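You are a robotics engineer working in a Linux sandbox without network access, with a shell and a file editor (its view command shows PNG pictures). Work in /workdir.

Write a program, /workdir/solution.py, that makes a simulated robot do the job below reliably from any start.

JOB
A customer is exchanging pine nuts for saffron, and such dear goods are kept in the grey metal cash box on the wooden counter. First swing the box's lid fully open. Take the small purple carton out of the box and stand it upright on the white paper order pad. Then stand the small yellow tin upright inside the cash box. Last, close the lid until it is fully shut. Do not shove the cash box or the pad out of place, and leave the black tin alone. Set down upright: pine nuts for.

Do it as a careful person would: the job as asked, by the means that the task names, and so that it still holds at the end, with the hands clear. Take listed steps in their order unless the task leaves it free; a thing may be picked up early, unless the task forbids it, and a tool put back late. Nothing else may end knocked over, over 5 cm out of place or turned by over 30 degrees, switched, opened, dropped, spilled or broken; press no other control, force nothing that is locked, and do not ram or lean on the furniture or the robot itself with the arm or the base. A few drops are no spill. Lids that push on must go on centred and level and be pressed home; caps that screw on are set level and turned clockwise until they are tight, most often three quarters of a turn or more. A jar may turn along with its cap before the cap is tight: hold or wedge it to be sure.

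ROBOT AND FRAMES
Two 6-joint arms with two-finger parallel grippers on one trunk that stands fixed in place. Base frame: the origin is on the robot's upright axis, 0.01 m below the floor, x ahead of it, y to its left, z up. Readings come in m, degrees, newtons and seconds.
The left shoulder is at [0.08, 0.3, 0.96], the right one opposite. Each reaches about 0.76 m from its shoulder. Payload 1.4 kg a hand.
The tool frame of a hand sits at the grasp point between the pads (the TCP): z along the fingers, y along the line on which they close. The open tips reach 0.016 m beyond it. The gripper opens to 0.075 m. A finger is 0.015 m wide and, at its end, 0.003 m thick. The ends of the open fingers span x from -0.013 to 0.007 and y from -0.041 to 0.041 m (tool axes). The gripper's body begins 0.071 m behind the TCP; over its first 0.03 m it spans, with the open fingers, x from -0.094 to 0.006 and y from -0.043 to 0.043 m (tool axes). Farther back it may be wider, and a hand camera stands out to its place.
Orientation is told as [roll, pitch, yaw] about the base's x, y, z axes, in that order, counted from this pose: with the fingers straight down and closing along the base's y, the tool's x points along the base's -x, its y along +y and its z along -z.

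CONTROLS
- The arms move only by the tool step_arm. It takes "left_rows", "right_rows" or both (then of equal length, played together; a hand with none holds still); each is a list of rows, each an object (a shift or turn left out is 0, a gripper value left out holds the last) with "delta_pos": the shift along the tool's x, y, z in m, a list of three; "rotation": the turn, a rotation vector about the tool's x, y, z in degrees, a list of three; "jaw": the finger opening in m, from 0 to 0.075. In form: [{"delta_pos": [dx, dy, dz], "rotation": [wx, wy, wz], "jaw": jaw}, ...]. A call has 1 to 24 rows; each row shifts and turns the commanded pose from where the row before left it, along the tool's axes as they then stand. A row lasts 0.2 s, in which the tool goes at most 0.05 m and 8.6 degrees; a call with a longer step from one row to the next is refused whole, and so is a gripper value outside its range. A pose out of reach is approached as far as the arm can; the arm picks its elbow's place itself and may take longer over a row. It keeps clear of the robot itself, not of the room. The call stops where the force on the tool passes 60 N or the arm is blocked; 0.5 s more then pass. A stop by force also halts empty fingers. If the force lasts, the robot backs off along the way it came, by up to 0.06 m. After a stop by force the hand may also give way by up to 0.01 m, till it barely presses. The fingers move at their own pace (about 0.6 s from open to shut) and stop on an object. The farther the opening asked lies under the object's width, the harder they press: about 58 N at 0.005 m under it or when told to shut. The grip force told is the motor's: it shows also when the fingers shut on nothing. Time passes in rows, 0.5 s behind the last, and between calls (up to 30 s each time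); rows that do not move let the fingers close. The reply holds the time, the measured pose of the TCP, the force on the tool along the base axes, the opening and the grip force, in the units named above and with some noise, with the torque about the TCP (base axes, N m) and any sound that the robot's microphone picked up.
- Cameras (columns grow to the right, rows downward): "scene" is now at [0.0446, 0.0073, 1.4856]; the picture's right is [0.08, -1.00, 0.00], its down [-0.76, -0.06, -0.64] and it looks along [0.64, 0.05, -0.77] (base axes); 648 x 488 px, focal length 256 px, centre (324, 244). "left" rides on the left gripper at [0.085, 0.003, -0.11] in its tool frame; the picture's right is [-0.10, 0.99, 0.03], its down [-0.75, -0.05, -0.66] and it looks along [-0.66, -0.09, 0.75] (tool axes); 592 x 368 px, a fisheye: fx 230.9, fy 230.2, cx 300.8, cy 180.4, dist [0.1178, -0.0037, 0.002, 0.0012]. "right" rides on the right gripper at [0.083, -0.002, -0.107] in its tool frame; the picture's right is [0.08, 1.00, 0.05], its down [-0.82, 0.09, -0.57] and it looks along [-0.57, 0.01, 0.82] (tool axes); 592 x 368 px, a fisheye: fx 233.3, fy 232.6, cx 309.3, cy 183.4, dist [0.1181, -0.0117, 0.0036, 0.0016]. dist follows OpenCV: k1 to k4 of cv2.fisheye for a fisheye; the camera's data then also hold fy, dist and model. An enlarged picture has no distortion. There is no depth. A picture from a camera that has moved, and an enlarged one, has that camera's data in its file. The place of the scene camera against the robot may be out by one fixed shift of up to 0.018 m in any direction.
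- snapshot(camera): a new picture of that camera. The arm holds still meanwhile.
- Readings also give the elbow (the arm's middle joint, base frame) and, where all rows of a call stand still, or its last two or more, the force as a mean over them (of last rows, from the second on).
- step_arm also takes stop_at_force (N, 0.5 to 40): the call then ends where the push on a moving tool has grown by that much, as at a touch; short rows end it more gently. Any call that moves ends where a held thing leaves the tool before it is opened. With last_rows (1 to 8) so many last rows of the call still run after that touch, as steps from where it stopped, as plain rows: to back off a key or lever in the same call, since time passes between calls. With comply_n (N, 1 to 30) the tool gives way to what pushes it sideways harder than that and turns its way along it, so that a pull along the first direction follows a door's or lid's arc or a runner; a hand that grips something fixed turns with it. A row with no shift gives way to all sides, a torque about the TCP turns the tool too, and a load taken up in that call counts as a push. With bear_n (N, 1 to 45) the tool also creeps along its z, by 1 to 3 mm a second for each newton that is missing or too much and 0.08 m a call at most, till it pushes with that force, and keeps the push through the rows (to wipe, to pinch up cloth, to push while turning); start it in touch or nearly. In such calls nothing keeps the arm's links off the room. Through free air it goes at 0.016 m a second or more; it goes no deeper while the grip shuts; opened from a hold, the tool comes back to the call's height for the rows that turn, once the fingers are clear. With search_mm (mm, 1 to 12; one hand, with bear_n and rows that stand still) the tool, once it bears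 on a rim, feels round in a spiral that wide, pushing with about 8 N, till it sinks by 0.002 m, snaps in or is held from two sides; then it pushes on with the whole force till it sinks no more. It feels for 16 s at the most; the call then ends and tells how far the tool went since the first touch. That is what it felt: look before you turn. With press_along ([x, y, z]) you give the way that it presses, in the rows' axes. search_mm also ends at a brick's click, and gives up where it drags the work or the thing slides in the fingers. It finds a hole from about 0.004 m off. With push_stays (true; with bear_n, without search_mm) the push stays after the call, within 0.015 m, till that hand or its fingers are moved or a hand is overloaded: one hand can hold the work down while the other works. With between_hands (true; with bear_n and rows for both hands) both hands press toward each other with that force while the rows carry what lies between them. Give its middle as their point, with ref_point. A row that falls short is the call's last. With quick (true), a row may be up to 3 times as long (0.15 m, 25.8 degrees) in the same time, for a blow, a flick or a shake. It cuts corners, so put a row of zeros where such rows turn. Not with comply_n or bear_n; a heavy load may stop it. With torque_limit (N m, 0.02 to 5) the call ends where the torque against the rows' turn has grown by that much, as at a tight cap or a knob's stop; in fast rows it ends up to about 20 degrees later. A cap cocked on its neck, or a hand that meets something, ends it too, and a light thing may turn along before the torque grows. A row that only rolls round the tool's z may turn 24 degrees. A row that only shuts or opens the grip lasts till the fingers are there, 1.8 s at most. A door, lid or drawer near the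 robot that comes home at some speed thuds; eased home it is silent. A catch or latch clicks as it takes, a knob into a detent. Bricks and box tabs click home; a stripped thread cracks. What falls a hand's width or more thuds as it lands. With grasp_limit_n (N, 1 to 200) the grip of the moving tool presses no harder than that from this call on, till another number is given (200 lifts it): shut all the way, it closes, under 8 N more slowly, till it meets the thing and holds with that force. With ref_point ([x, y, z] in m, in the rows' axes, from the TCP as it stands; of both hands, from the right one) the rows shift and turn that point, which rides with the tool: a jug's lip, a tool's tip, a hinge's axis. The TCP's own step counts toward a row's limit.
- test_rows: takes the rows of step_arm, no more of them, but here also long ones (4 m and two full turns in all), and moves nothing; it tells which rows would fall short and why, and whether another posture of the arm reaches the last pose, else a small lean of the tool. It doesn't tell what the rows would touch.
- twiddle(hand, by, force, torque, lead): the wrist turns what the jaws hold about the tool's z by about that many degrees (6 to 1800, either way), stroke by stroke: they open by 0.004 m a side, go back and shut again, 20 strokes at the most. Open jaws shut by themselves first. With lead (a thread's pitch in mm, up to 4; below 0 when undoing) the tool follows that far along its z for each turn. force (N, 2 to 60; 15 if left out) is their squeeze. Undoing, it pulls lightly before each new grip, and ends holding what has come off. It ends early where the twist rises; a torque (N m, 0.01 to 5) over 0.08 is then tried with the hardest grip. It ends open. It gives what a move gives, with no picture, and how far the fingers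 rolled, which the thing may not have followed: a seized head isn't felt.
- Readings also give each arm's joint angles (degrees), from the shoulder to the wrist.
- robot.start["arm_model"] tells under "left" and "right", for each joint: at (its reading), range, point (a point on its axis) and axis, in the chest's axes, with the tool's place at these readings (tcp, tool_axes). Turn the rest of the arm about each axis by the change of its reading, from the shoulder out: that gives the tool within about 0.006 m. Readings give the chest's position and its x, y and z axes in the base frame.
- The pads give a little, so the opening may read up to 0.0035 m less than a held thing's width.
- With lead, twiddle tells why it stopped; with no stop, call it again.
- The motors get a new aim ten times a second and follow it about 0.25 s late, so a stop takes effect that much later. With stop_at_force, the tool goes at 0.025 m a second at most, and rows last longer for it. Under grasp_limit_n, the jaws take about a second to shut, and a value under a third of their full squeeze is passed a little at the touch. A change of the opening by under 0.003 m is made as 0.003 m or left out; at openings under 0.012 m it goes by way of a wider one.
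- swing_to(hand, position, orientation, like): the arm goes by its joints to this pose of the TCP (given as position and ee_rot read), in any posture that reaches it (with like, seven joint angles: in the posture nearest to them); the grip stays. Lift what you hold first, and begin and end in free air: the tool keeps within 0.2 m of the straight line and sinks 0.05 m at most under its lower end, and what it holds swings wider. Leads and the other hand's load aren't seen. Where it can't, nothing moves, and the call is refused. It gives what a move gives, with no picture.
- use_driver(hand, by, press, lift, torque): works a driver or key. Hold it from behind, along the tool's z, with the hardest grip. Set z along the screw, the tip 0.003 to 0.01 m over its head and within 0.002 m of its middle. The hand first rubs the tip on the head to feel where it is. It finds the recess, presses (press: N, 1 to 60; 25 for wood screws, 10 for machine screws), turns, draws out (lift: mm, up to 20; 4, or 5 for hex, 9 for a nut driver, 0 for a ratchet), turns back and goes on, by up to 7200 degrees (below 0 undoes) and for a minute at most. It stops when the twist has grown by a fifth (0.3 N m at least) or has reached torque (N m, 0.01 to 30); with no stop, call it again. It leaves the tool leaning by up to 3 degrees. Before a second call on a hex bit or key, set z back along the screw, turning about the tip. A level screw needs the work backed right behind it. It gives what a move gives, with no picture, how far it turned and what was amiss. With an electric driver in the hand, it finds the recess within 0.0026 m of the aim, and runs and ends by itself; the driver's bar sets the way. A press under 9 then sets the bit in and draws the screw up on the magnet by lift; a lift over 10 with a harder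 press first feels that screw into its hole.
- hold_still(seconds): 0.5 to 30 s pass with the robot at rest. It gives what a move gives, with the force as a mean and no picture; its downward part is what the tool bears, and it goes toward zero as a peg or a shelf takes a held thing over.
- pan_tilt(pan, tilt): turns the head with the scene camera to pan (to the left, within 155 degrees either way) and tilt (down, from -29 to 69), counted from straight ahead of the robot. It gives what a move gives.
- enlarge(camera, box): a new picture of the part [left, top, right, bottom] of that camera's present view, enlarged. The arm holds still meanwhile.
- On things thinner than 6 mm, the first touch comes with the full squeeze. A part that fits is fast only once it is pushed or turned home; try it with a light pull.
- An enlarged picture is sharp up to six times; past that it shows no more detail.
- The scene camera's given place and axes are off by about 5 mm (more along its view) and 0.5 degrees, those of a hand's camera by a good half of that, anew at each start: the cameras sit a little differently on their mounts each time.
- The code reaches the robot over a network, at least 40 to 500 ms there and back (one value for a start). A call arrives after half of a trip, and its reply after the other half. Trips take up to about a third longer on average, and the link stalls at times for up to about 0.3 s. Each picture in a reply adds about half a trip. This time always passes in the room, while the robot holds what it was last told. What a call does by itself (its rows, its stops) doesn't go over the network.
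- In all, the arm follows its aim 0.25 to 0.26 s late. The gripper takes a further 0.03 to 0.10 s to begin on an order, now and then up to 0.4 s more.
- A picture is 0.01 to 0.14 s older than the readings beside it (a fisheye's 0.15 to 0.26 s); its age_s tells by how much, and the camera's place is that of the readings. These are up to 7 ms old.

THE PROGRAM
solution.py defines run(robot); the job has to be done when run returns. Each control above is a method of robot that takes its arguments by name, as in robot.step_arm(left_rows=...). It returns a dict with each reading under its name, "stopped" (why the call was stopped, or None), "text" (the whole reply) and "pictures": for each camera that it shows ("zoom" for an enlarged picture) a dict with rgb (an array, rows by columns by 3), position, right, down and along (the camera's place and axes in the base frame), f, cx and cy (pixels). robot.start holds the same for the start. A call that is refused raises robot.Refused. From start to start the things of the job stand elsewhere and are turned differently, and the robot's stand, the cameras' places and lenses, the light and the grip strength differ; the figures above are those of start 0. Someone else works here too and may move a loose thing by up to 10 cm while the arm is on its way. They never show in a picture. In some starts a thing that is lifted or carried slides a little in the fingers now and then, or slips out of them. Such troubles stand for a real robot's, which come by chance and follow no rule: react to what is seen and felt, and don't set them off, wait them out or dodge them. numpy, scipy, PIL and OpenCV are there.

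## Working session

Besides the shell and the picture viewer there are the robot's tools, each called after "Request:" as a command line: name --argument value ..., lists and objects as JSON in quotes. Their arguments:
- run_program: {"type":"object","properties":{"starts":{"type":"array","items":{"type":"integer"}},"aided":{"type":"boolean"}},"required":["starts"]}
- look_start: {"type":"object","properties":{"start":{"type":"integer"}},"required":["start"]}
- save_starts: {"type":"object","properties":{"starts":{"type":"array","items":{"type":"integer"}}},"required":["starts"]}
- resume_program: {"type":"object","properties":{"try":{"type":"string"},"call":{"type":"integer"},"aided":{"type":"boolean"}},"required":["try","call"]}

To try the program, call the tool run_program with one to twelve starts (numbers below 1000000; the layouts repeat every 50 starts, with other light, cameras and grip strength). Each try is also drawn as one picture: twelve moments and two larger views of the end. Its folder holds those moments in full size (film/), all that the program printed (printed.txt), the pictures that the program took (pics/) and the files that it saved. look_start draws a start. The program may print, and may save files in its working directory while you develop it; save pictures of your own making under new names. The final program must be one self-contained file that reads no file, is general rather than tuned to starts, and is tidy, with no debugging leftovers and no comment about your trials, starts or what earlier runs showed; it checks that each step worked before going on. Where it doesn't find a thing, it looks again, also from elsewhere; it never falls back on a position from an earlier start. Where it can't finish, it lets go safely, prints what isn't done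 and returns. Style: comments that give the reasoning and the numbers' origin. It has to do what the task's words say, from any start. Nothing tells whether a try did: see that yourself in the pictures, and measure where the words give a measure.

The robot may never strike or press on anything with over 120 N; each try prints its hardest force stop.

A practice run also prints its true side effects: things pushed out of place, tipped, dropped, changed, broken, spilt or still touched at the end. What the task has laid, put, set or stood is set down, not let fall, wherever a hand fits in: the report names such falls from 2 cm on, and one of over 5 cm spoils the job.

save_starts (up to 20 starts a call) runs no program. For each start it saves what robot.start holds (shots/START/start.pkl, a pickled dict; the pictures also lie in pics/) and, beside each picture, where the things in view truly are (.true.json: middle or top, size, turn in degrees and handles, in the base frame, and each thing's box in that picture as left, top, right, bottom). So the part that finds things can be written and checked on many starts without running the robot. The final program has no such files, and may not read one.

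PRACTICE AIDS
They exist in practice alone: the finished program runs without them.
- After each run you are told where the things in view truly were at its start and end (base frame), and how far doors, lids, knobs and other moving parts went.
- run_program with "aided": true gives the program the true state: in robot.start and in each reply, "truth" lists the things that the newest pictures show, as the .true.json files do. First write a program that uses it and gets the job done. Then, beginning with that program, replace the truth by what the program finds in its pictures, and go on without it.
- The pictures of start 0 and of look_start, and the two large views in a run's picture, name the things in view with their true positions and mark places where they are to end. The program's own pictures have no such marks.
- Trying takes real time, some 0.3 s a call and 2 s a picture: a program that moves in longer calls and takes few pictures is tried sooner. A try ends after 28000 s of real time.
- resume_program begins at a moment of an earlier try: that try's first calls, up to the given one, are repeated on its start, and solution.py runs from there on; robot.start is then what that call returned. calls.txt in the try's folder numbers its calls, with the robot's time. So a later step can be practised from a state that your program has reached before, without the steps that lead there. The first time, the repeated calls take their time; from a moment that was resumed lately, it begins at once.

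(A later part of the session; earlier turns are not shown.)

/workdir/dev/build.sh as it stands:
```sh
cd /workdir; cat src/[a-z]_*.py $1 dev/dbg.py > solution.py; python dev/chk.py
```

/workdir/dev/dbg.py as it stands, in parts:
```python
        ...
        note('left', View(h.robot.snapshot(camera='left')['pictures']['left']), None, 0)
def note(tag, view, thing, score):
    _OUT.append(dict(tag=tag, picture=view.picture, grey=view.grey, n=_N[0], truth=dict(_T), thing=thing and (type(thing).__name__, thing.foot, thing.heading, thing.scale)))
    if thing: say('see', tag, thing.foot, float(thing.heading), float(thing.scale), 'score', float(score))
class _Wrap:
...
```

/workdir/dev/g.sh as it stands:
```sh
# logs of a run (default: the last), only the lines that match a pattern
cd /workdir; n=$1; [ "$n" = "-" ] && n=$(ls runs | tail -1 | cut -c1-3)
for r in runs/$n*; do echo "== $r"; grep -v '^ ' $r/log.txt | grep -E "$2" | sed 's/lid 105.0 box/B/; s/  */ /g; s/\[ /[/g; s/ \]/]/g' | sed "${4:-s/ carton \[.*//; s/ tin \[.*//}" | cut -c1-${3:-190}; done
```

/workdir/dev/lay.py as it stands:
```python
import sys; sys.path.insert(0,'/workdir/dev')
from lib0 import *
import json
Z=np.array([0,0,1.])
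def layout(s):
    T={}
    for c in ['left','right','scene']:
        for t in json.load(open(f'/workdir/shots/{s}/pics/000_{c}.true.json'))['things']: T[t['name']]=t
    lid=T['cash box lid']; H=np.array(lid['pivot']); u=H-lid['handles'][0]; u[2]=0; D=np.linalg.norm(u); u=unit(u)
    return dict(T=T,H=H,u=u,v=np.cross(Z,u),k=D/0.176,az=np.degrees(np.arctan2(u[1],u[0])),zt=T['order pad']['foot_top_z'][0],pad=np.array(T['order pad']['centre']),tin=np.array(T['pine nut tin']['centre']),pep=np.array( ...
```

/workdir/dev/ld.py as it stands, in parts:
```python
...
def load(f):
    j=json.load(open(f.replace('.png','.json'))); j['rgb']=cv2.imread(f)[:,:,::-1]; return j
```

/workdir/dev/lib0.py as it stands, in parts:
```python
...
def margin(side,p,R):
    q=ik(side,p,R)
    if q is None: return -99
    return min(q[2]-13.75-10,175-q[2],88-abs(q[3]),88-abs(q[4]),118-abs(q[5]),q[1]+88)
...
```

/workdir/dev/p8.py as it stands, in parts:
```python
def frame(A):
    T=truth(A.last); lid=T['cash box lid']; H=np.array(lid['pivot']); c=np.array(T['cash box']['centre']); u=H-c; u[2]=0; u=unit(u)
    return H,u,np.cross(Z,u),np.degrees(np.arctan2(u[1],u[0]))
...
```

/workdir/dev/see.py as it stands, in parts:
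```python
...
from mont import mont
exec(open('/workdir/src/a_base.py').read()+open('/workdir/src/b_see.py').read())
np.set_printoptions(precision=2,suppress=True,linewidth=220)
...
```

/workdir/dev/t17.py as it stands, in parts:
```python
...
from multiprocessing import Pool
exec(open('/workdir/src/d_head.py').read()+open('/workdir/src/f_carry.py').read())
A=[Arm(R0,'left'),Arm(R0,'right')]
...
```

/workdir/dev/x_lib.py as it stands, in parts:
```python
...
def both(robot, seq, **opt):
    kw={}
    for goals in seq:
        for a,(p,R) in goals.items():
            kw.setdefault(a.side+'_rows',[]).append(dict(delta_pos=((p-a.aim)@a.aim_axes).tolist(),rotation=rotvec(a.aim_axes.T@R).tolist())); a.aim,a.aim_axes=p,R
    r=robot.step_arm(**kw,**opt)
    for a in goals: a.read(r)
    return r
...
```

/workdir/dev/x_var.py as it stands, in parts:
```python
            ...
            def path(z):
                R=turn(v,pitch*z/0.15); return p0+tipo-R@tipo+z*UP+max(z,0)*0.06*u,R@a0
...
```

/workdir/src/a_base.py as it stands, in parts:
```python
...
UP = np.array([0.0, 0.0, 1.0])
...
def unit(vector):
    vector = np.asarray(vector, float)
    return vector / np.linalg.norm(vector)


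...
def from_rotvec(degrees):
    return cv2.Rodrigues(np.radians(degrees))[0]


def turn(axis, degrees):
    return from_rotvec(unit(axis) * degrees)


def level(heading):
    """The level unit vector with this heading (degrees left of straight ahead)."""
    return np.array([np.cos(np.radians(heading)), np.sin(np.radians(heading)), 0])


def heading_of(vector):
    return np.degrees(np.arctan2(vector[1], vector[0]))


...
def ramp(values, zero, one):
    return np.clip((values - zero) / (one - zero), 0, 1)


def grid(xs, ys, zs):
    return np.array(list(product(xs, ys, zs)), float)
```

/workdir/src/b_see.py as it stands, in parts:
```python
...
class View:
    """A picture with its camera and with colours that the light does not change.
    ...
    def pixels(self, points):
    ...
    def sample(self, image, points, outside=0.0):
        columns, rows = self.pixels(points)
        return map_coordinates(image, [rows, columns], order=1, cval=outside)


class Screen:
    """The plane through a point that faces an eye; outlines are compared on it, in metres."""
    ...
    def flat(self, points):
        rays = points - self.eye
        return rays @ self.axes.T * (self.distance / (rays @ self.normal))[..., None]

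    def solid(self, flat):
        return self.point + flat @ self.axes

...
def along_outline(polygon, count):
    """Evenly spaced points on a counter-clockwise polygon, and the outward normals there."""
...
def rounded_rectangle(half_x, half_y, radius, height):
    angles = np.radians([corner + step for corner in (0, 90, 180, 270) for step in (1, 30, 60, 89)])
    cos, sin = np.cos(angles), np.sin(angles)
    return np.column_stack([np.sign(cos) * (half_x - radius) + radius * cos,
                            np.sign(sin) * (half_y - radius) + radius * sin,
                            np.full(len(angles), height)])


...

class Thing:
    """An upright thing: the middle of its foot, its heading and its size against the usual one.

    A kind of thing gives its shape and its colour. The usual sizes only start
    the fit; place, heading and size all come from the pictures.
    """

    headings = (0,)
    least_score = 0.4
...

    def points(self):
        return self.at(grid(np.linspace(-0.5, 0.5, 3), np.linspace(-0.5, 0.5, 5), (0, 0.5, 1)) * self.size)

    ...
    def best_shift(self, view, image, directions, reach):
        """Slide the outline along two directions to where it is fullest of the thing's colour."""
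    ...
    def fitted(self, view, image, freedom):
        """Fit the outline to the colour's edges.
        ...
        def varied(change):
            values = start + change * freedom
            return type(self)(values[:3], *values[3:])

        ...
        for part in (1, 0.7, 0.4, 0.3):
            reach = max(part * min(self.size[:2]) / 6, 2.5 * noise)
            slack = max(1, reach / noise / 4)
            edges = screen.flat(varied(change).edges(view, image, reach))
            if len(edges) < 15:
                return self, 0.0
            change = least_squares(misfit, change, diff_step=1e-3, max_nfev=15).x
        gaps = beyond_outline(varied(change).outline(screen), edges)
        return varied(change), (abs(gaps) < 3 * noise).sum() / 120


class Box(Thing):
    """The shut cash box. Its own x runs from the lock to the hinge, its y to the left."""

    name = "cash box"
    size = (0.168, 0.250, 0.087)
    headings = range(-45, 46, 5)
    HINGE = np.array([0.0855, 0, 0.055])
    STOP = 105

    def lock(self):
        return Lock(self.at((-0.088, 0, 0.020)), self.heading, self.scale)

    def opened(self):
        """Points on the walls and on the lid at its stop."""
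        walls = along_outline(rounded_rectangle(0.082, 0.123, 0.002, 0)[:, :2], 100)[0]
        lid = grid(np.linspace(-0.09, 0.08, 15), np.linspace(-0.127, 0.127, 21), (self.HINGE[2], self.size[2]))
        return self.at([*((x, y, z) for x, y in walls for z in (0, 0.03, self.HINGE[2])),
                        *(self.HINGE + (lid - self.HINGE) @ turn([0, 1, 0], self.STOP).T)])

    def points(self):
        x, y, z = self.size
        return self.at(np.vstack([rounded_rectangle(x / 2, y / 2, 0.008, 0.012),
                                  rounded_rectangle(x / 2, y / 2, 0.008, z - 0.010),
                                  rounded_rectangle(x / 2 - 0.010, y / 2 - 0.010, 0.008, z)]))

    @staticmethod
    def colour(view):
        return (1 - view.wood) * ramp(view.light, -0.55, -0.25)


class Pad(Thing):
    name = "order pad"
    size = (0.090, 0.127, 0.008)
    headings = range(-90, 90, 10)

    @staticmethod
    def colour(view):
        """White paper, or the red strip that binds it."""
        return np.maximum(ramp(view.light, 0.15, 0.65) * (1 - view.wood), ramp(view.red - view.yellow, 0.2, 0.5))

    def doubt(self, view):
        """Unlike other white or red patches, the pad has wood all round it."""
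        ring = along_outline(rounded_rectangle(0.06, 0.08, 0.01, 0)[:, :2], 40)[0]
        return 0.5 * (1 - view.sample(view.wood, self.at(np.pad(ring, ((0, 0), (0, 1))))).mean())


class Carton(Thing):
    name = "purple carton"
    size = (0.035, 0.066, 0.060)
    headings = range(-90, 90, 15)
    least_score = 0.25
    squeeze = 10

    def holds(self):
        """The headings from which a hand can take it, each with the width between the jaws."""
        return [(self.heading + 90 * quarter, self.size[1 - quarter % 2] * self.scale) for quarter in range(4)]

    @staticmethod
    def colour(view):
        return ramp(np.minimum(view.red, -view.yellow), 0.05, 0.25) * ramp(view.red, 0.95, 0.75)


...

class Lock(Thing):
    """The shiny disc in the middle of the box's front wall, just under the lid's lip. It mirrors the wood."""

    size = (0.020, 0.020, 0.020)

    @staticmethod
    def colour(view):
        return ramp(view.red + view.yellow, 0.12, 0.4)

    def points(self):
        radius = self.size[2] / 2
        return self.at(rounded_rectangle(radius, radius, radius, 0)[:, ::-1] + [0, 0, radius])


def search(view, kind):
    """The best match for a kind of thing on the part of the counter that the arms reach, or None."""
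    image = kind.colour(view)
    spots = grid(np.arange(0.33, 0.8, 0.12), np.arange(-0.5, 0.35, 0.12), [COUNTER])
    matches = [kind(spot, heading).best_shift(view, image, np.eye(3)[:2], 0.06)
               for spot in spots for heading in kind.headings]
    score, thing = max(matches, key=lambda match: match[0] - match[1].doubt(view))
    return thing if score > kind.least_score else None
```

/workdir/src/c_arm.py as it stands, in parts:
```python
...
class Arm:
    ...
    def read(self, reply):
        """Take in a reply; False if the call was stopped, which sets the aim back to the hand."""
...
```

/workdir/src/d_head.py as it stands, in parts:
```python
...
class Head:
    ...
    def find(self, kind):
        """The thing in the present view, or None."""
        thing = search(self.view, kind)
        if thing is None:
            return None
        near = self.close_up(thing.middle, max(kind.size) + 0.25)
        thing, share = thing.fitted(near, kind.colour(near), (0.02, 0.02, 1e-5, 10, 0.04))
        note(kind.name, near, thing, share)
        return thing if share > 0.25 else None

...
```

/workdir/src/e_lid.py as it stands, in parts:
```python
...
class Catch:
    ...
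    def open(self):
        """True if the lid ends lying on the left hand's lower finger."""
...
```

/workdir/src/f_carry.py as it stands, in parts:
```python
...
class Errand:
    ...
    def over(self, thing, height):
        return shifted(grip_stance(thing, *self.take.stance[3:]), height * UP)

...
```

```bash
cd /workdir && python - <<'EOF'
import pickle,cv2,numpy as np,sys
sys.path.insert(0,'dev')
from see import *
o=pickle.load(open('runs/085_start64/out.pkl','rb'))
print([(i,e['tag'],e['n']) for i,e in enumerate(o)][:26])
def crop(e,name,half=0.06):
    v=View(e['picture']); c=np.array(e['truth'][name]['centre']); s=Screen(v.eye,c); g=np.linspace(-half,half,400)
    P=s.solid(np.stack(np.meshgrid(g,-g),-1)); x,y=v.pixels(P)
    im=cv2.remap(e['picture']['rgb'][:,:,::-1].copy(),x.astype('f'),y.astype('f'),cv2.INTER_CUBIC); return (255*(im/im.max())**0.75).astype(np.uint8)
N={e['n']:e for e in o}
ims=[crop(N[n],'saffron carton') for n in (134,138,141,182)]+[crop(N[n],'pine nut tin') for n in (185,189,216,220)]
cv2.imwrite('pics/m.png',np.vstack([np.hstack(ims[:4]),np.hstack(ims[4:])]))
EOF
```

```text
[(0, 'order pad', 7), (1, 'cash box', 10), (2, 'cash box', 13), (3, 'yellow tin', 18), (4, 'lock', 23), (5, 'lock', 50), (6, 'lock', 57), (7, 'purple carton', 134), (8, 'yellow tin', 135), (9, 'hand', 138), (10, 'hand', 141), (11, 'down', 157), (12, 'purple carton', 182), (13, 'yellow tin', 185), (14, 'purple carton', 186), (15, 'hand', 189), (16, 'hand', 192), (17, 'down', 209), (18, 'yellow tin', 216), (19, 'purple carton', 217), (20, 'hand', 220), (21, 'yellow tin', 224), (22, 'yellow tin', 227), (23, 'purple carton', 228), (24, 'hand', 231), (25, 'hand', 234)]
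```

View /workdir/pics/m.png

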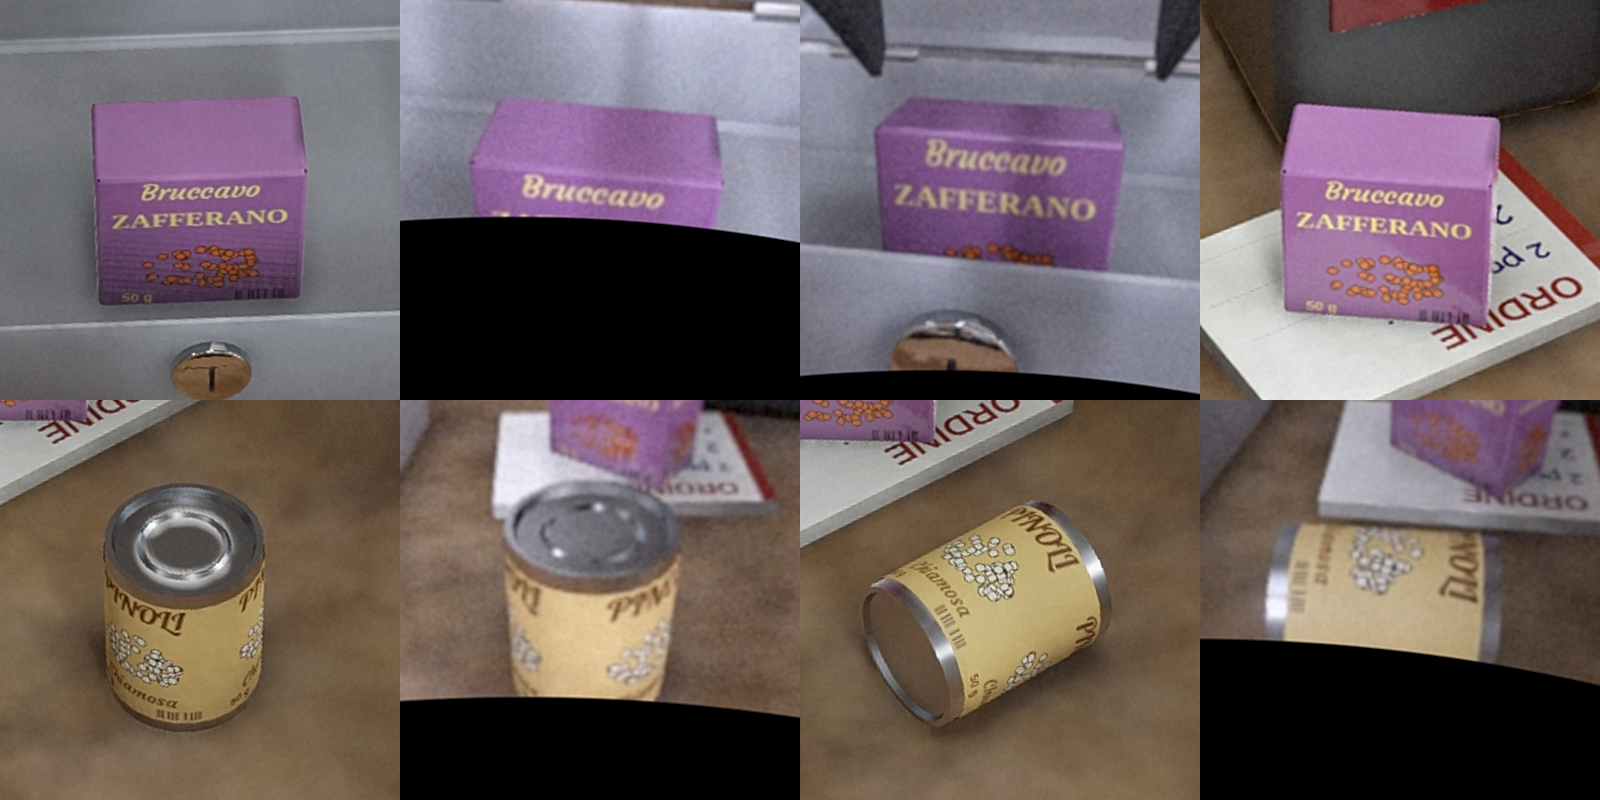

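```bash
cd /workdir && cat > dev/crop.py <<'EOF'
import pickle,cv2,numpy as np,sys,glob
sys.path.insert(0,'/workdir/dev')
from see import *
def crop(e,name,half=0.06,n=400):
    v=View(e['picture']); c=np.array(e['truth'][name]['centre']); s=Screen(v.eye,c); g=np.linspace(-half,half,n)
    P=s.solid(np.stack(np.meshgrid(g,-g),-1)); x,y=v.pixels(P)
    im=cv2.remap(e['picture']['rgb'][:,:,::-1].copy(),x.astype('f'),y.astype('f'),cv2.INTER_CUBIC); return (255*(im/im.max())**0.75).astype(np.uint8)
if __name__=='__main__':
    A,B=[],[]
    for r in sorted(glob.glob('/workdir/runs/08[56]*')):
        o=pickle.load(open(r+'/out.pkl','rb')); c=[e for e in o if e['tag']=='purple carton']; t=[e for e in o if e['tag']=='yellow tin']
        if c: A.append(crop(c[-1],'saffron carton',0.05,160)); B.append(crop(t[0],'pine nut tin',0.045,160))
    cv2.imwrite('/workdir/pics/m.png',np.vstack([np.hstack(A),np.hstack(B)]))
EOF
python dev/crop.py
```

```text
(no output)
```

View /workdir/pics/m.png

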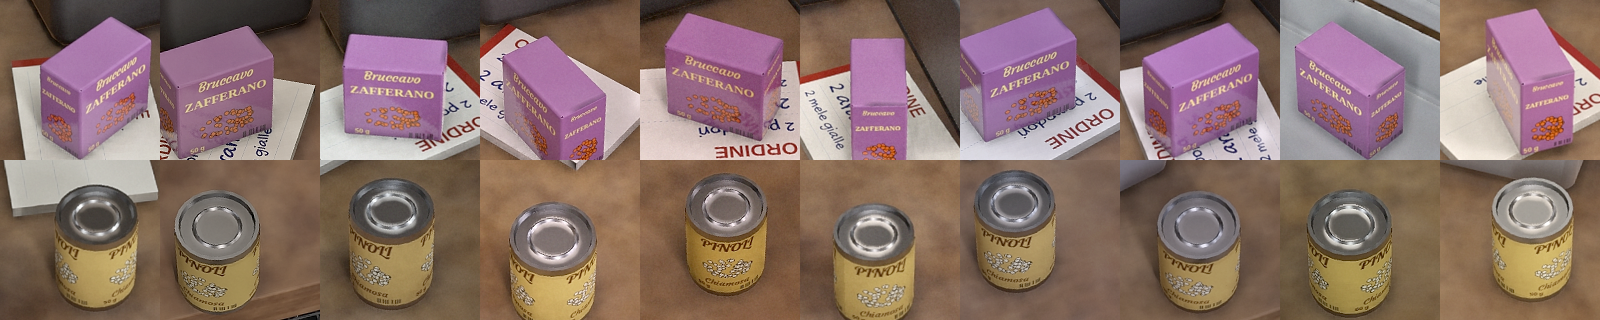

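```bash
cd /workdir && sh dev/g.sh 085 'plan|offset|gripped|holding|standing|released|held up' 200 's/xxx//' | sed -n '/start65/,$p' | head -24; sh dev/g.sh 086 'plan' 130 | grep -v -A12 start80 | grep -E 'plan|==' | sed -n '1,/start80/p'; sh dev/g.sh 086 'plan' 130 | sed -n '/start94/,$p'
```

```text
== runs/085_start65
#99 held up [-1.6 -1.4 0.1 -1. 0.8 2.9 6.7 9.5 13.4] || lid -0.0 box 6,1 y0 t0 carton [0.478, 0.127, 0.934] t0 y89
#144 plan direct 45 29.42 ('left', 0.06321936343347423) [47.1 13.1 93.5 -1.9 25.] [33.6 9.8 93.5 -30. 25.] || B 8,1 y0 t0
#147 offset [12.4 -10.8 13.1] || B 8,1 y0 t0
#166 gripped 0.0648 0.06322 || B 8,1 y0 t0
#167 holding 0.0648 || B 8,1 y0 t0 carton [0.479, 0.126, 1.03] t1 y89
#168 holding 0.0648 || B 8,1 y0 t0 carton [0.348, 0.097, 1.026] t1 y61
#186 held up [-0.2 -0.5 0.1 1.4 5.3 7.8 11.1 14.8] || B 8,1 y0 t0 carton [0.35, 0.094, 0.93] t0 y61
#186 standing [3.2 -2.4 -3.2] || B 8,1 y0 t0
#188 released || B 8,1 y0 t0
#194 plan direct 39 38.57 ('right', 0.03324099844853517) [34. 10.2 93.5 60.8 32.] [56.1 -16.3 94.2 15. 32.] || B 8,1 y0 t0
#198 offset [7.3 2.1 5.3] || B 8,1 y0 t0
#219 gripped 0.0347 0.03324 || B 8,1 y0 t0 carton [0.346, 0.095, 0.93] t0 y65
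#220 holding 0.0341 || B 8,1 y0 t0 carton [0.345, 0.093, 1.024] t2 y64
#221 holding 0.0341 || B 8,1 y0 t0 carton [0.551, -0.164, 1.034] t5 y19
#234 held up [-11.3 -12.3 -11.7 -7.8 -3.9 0.2] || B 8,1 y0 t0 carton [0.56, -0.165, 0.941] t4 y18
#234 standing [-1.2 -0.3 2.2] || B 8,1 y0 t0
#236 released || B 8,1 y0 t0 carton [0.561, -0.166, 0.938] t0 y19
#245 plan direct 9 9.353 ('left', 0.048571333179164816) [41.9 -12. 94.1 -45. 45.] [48.3 13. 94.5 0. 45.] || B 8,1 y0 t0
#249 offset [9.8 -17.9 17.] || B 8,1 y0 t0
#268 gripped 0.0468 0.04857 || B 8,1 y0 t0 tin [0.431, -0.127, 0.931] t0 y-48
#269 holding 0.0468 || B 8,1 y0 t0 tin [0.431, -0.127, 1.031] t1 y-48
#270 holding 0.0468 || B 8,1 y0 t0 tin [0.493, 0.115, 1.031] t1 y-3
#289 held up [-0.1 1.8 1.5 4.3 4.5 5.3 6.5 9.4 13.7 17.5] || B 8,1 y0 t0 tin [0.498, 0.115, 0.936] t3 y-3
== runs/086_start52
== runs/086_start56
#139 plan direct 26 25.8 ('right', 0.06556163965740781) [51.3 4. 93.8 20.2 45.] [56.1 -23.2 94.6 -45. 45.] || B 13,1 y-2 t0
#189 plan direct 9 9.473 ('right', 0.047623715276853246) [40.9 -22.3 94. 15. 39.] [51.4 1.4 94.4 30. 39.] || B 13,1 y-2 t0
== runs/086_start61
#154 plan direct inf 61.08 ('left', 0.06316187971605552) [61. 17.8 93.5 -10.3 45.] [46.9 1.8 93.5 -30. 45.] || B 14,-4 y-3 t0
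#203 plan direct 117 76.15 ('left', 0.06290710981309704) [47.5 1.5 93.5 -31.2 32.] [46.5 14. 93.5 -0. 32.] || B 14,-4 y-3 t0
#251 plan direct 73 57.79 ('left', 0.0633051307514106) [47. 13.3 93.6 1. 32.] [47.3 1.9 93.6 -15. 32.] || B 14,-4 y-3 t0
#299 plan direct 33 32.87 ('right', 0.03337067398148185) [47.5 2.3 93.5 74.3 55.] [62.4 -18.5 94.3 -15. 55.] || B 14,-4 y-3 t0
#356 plan direct 16 16.15 ('left', 0.0463217974252277) [55.6 -4.1 93.8 -30. 50.] [62. 18.1 94.2 -15. 50.] || B 14,-4 y-3 t0
== runs/086_start62
#128 plan direct 29 29.26 ('right', 0.06518001106578211) [57.2 -1. 93.7 -8.7 50.] [56.8 -30.1 94.5 0. 50.] || B 9,-3 y-2 t0
#180 plan direct 12 11.77 ('right', 0.04571838556552755) [42.9 -22.6 93.7 15. 45.] [58.2 -1. 94.1 15. 45.] || B 9,-3 y-2 t0
== runs/086_start77
#18 plan direct 1 0.868 ('right', 0.046766681753046914) [36.7 -17.8 93.8 0. 25.] [36.4 -30. 93.8 0. 25.] || lid -0.0 box 0,0 y0 t0
#181 plan direct 33 32.6 ('right', 0.06488638375190024) [56.4 -14. 93.7 0.3 32.] [58. -35.9 94.5 -0. 32.] || B 10,-2 y-3 t0
#228 plan direct 5 5.19 ('right', 0.04645685620722775) [36.1 -29.3 93.8 -0. 32.] [50. -7.9 94.2 15. 32.] || B 10,-2 y-3 t0
== runs/086_start80
== runs/086_start94
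#20 plan direct 10 9.669 ('left', 0.04644398925944552) [50.6 6.8 93.8 -15. 39.] [50.3 -2.1 93.8 -15. 39.] || lid -0.0 box 0,0 y0 t
#180 plan direct inf 58.05 ('left', 0.06543270889469505) [65.6 16.7 93.7 -10. 50.] [50.4 13.9 93.7 -15. 50.] || B 11,-1 y-4 t0
#228 plan direct 103 78.62 ('left', 0.06510544186276544) [50.6 14.6 93.7 -13.2 55.] [50.2 -14.1 93.7 -15. 55.] || B 11,-1 y-4 t0
#276 plan direct 30 29.93 ('right', 0.03484822084316991) [50.7 -12.8 93.8 78.3 55.] [66.9 -9.2 94.6 15. 55.] || B 11,-1 y-4 t0
#324 plan direct 20 19.81 ('left', 0.04629875113701119) [50.8 -2.2 93.8 0. 50.] [66.4 17. 94.2 -15. 50.] || B 11,-1 y-4 t0
== runs/086_start97
#25 plan direct 1 0.6164 ('left', 0.04747695187603912) [41.8 6.6 93.9 -30. 25.] [41.5 -2.2 93.9 -30. 25.] || lid -0.0 box 0,0 y0 t
#71 plan direct 1 0.5754 ('right', 0.047546450863072603) [41.5 -1.9 94. 30. 25.] [41.1 -9.8 94. 30. 25.] || lid -0.0 box 0,0 y0 t0
```

```bash
cd /workdir && cp -r src old/src_086 && python - <<'EOF'
s=open('src/b_see.py').read()
old=s[s.index("class Thing:"):s.index("    def points(self):\n        return self.at(grid(np.linspace(-0.5")]
new='''# How a thing may lie, as a turn from upright.
UPRIGHT, ON_FACE, ON_SIDE, ON_HEAD = (0, 0, 0), (0, 90, 0), (-90, 0, 0), (0, 180, 0)


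class Thing:
    """A thing on the counter: the middle of its foot, its heading, its size against the usual one and how it lies.

    A kind of thing gives its shape and its colour. The usual sizes only start
    the fit; place, heading and size all come from the pictures.
    """

    least_score = 0.4

    def __init__(self, foot, heading=0.0, scale=1.0, lie=UPRIGHT):
        self.foot, self.heading, self.scale, self.lie = np.array(foot, float), heading, scale, lie
        self.axes = turn(UP, heading) @ from_rotvec(lie)
        self.extent = scale * abs(from_rotvec(lie)) @ self.size
        self.height = self.extent[2]
        self.middle = self.foot + UP * self.height / 2

    @staticmethod
    def headings(lie=UPRIGHT):
        """The headings that look different from each other."""
        return range(-90, 90 if lie in (UPRIGHT, ON_HEAD) else 270, 15)

    def moved(self, shift):
        return type(self)(self.foot + shift, self.heading, self.scale, self.lie)

    def at(self, local):
        """A point of the upright, usual-size shape in the base frame."""
        return self.middle + self.scale * (local - UP * self.size[2] / 2) @ self.axes.T

    def covers(self, points, margin=0.0):
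        """Whether the points lie over the thing's footprint, by at least the margin."""
        local = (points - self.foot) @ turn(UP, self.heading)
        return bool((abs(local[..., :2]) < self.extent[:2] / 2 - margin).all())

'''
s=s.replace(old,new)
s=s.replace("return type(self)(values[:3], *values[3:])","return type(self)(values[:3], *values[3:], self.lie)")
s=s.replace("    headings = range(-45, 46, 5)\n","").replace('''    def lock(self):
        return Lock''','''    @staticmethod
    def headings(lie=UPRIGHT):
        return range(-45, 46, 5)

    def lock(self):
        return Lock''')
s=s.replace("    headings = range(-90, 90, 10)\n","")
old=s[s.index("class Carton(Thing):"):s.index("class Lock(Thing):")]
new='''class Goods(Thing):
    """A thing that is carried, and so may slip and fall over. A band of print round its sides tells its top."""

    least_score = 0.25

    def holds(self):
        """The headings from which a hand can take it, each with the width between the jaws."""
        return [(self.heading + 90 * quarter, round(self.extent[1 - quarter % 2], 4)) for quarter in range(4)]

    def legibility(self, view, ink):
        """1 if the print shows where it should, -1 if at the other end, 0 if at neither or at both."""
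        half_x, half_y, middle = np.divide(self.size, 2)
        ring, normals = along_outline(rounded_rectangle(half_x, half_y, self.corner, 0)[:, :2], 100)
        ring = ring[normals @ (unit(view.eye - self.middle) @ self.axes)[:2] > 0.2]
        band = np.array([(x, y, share * self.size[2] - middle) for x, y in ring
                         for share in np.linspace(*self.band, 8)]).reshape(-1, 3)
        right, wrong = (view.sample(ink, self.at(band * [1, 1, end] + middle * UP)).sum() for end in (1, -1))
        return (right - wrong) / (right + wrong + 0.05 * len(band) + 1)

    def as_it_lies(self, view):
        """Fit it in each way that it may lie. It is upright unless outline and print clearly speak against that."""
        image, ink = self.colour(view), self.ink(view)

        def fit(lie):
            matches = [type(self)(self.foot, heading, 1, lie).best_shift(view, image, np.eye(3)[:2], 0.04)
                       for heading in self.headings(lie)]
            thing = max(matches, key=lambda match: match[0] + 0.2 * match[1].legibility(view, ink))[1]
            thing, share = thing.fitted(view, image, HEAD_FREEDOM)
            say_lie(lie, thing, share, thing.legibility(view, ink))
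            return share + 0.5 * thing.legibility(view, ink) + 0.2 * (lie == UPRIGHT), thing, share

        return max(map(fit, self.lies), key=lambda result: result[0])[1:]


class Carton(Goods):
    name = "purple carton"
    size, corner = (0.035, 0.066, 0.060), 0.001
    lies = UPRIGHT, ON_FACE, ON_SIDE, ON_HEAD
    band = 0.15, 0.4
    squeeze = 10

    @staticmethod
    def colour(view):
        return ramp(np.minimum(view.red, -view.yellow), 0.05, 0.25) * ramp(view.red, 0.95, 0.75)

    @staticmethod
    def ink(view):
        """The orange picture on its lower half."""
        return ramp(view.red, 0.45, 0.65) * ramp(view.yellow, -0.15, 0.15)


class Tin(Goods):
    name = "yellow tin"
    size, corner = (0.046, 0.046, 0.0595), 0.023
    lies = UPRIGHT, ON_FACE, ON_HEAD
    band = 0.76, 0.88
    squeeze = 25

    @staticmethod
    def headings(lie=UPRIGHT):
        return Thing.headings(lie) if lie == ON_FACE else (0,)

    def holds(self):
        if self.lie == ON_FACE:
            return super().holds()
        return [(heading, round(self.extent[0], 4)) for heading in range(-105, 106, 15)]

    @staticmethod
    def colour(view):
        """Yellower for its redness than the wood, whose own hue changes with the light."""
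        hue = np.clip(view.wood_tint[1] / max(view.wood_tint[0], 0.1), 1.15, 1.8)
        return ramp(view.yellow - hue * np.maximum(view.red, 0.08), 0.06, 0.18)

    @staticmethod
    def ink(view):
        """The brown name under its top."""
        return ramp(view.red, 0.25, 0.45) * ramp(view.yellow, 0.35, 0.55)

    def outline(self, screen):
        """The near side of the label; the metal top and rims have no colour of their own."""
        towards = (screen.eye - self.middle) @ self.axes / self.scale
        spread = np.degrees(np.arccos(min(self.corner / np.hypot(*towards[:2]), 0.9)))
        arc = np.array([self.corner * level(heading_of(towards) + angle) for angle in np.linspace(-spread, spread, 15)])
        return screen.flat(self.at(np.vstack([arc + 0.07 * self.size[2] * UP, arc[::-1] + 0.93 * self.size[2] * UP])))


'''
s=s.replace(old,new)
s=s.replace('''        return varied(change), (abs(gaps) < 3 * noise).sum() / 120
''','''        return varied(change), (abs(gaps) < 3 * noise).sum() / 120

    def as_it_lies(self, view):
        return self.fitted(view, self.colour(view), HEAD_FREEDOM)
''')
s=s.replace('''(0, 180, 0)

''','''(0, 180, 0)
# How far a rough match of the head camera may be off; it cannot tell heights.
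HEAD_FREEDOM = (0.02, 0.02, 1e-5, 10, 0.04)

''',1)
s=s.replace("for heading in kind.headings]","for heading in kind.headings()]")
open('src/b_see.py','w').write(s)
s=open('src/d_head.py').read()
s=s.replace("thing.fitted(near, kind.colour(near), (0.02, 0.02, 1e-5, 10, 0.04))","thing.as_it_lies(near)")
open('src/d_head.py','w').write(s)
s=open('dev/dbg.py').read()
s=s.replace("thing.heading, thing.scale)))","thing.heading, thing.scale, thing.lie)))").replace("float(thing.scale), 'score'","float(thing.scale), thing.lie if any(thing.lie) else '', 'score'")
s=s.replace("def note(tag","def say_lie(*a): pass\ndef note(tag",1)
open('dev/dbg.py','w').write(s)
s=open('dev/see.py').read()
s+="\nLIES=[]\ndef say_lie(*a): LIES.append(a)\n"
open('dev/see.py','w').write(s)
EOF
cat > dev/t36.py <<'EOF'
from see import *
import see,glob,time
from multiprocessing import Pool
def one(r):
    out=[]; last={}
    for e in pickle.load(open(r+'/out.pkl','rb')):
        if e['tag'] not in('purple carton','yellow tin'): continue
        T=e['truth'].get('saffron carton' if 'cart' in e['tag'] else 'pine nut tin')
        if not T or last.get(e['tag'])==T['centre']: continue
        last[e['tag']]=T['centre']
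        f=[g for g in sorted(glob.glob(r+'/pics/*_scene.png')) if int(g.split('/')[-1][:3])<=e['n']][-1]
        whole=View({**e['picture'],'rgb':cv2.imread(f)[:,:,::-1]}); v=View(e['picture'],whole); K=getattr(see,e['thing'][0]); LIES.clear(); t0=time.time()
        t,sh=K(e['thing'][1]).as_it_lies(v)
        m=[a[2]+.5*a[3]+.2*(a[0]==UPRIGHT) for a in LIES]; ok=abs(np.degrees(np.arccos(t.axes[2,2]))-T['tilt'])<30
        out.append((sorted(m)[-1]-sorted(m)[-2] if ok else -1,f"{r[-11:]} {e['n']} {K.__name__} tilt {T['tilt']} yaw {T['yaw']:.0f} -> {t.lie} {t.heading:.0f} err {(t.middle-T['centre'])[:2]*1000} "+' '.join(f'{a[2]:.2f}/{a[3]:+.2f}' for a in LIES)+f' {time.time()-t0:.1f}s'))
    return out
if __name__=='__main__':
    R=sum(Pool(4).map(one,sorted(glob.glob('/workdir/runs/'+sys.argv[1]+'*'))),[]); print(len(R))
    for K in('Carton','Tin'):
        for m,l in sorted(r for r in R if K in r[1])[:int(sys.argv[2])]: print(f'{m:.2f}',l)
EOF
nproc; cd dev; time python t36.py '08[56]' 6
```

```text
2
62
0.40 086_start61 250 Carton tilt 0 yaw 91 -> (0, 0, 0) 1 err [-12.98   2.01] 0.81/+0.81 0.43/+0.56 0.76/+0.52 0.81/-0.81 2.2s
0.44 086_start56 185 Carton tilt 0 yaw 44 -> (0, 0, 0) -46 err [17.03 -9.86] 0.90/+0.68 0.62/+0.00 0.78/+0.44 0.90/-0.68 2.2s
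0.45 085_start65 143 Carton tilt 0 yaw 89 -> (0, 0, 0) -2 err [-12.76   4.76] 0.92/+0.75 0.39/+0.46 0.78/+0.52 0.92/-0.74 2.2s
0.48 085_start65 241 Carton tilt 0 yaw 19 -> (0, 0, 0) -72 err [-13.35   8.17] 0.74/+0.83 0.47/+0.39 0.59/+0.57 0.28/+0.79 2.0s
0.51 086_start62 176 Carton tilt 0 yaw 89 -> (0, 0, 0) -0 err [21.13  4.42] 0.83/+0.70 0.60/+0.02 0.79/+0.16 0.83/-0.70 2.1s
0.53 085_start50 226 Carton tilt 0 yaw 33 -> (0, 0, 0) -58 err [ -0.25 -10.5 ] 0.97/+0.83 0.62/-0.00 0.78/+0.55 0.97/-0.83 1.9s
0.40 086_start77 70 Tin tilt 0 yaw 104 -> (0, 0, 0) 0 err [-3.81  0.39] 0.91/+0.20 0.46/+0.62 0.91/-0.21 1.3s
0.43 085_start50 18 Tin tilt 0 yaw -167 -> (0, 0, 0) 0 err [-1.17 -9.31] 0.92/+0.23 0.42/+0.38 0.93/-0.25 1.5s
0.46 085_start64 18 Tin tilt 0 yaw -156 -> (0, 0, 0) -0 err [-2.49  6.79] 0.85/+0.26 0.43/+0.43 0.83/-0.23 1.4s
0.47 085_start64 216 Tin tilt 90 yaw -171 -> (0, 90, 0) -81 err [-2.22  6.15] 0.38/+0.38 0.93/+0.60 0.31/+0.30 1.6s
0.52 086_start62 18 Tin tilt 0 yaw 105 -> (0, 0, 0) 0 err [13.1   8.37] 0.91/+0.29 0.29/+0.12 0.90/-0.32 1.2s
0.52 086_start77 18 Tin tilt 0 yaw 105 -> (0, 0, 0) 0 err [-3.52  2.36] 0.89/+0.33 0.39/+0.43 0.90/-0.32 1.4s
real	0m33.929s
user	0m58.188s
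sys	0m0.989s
```

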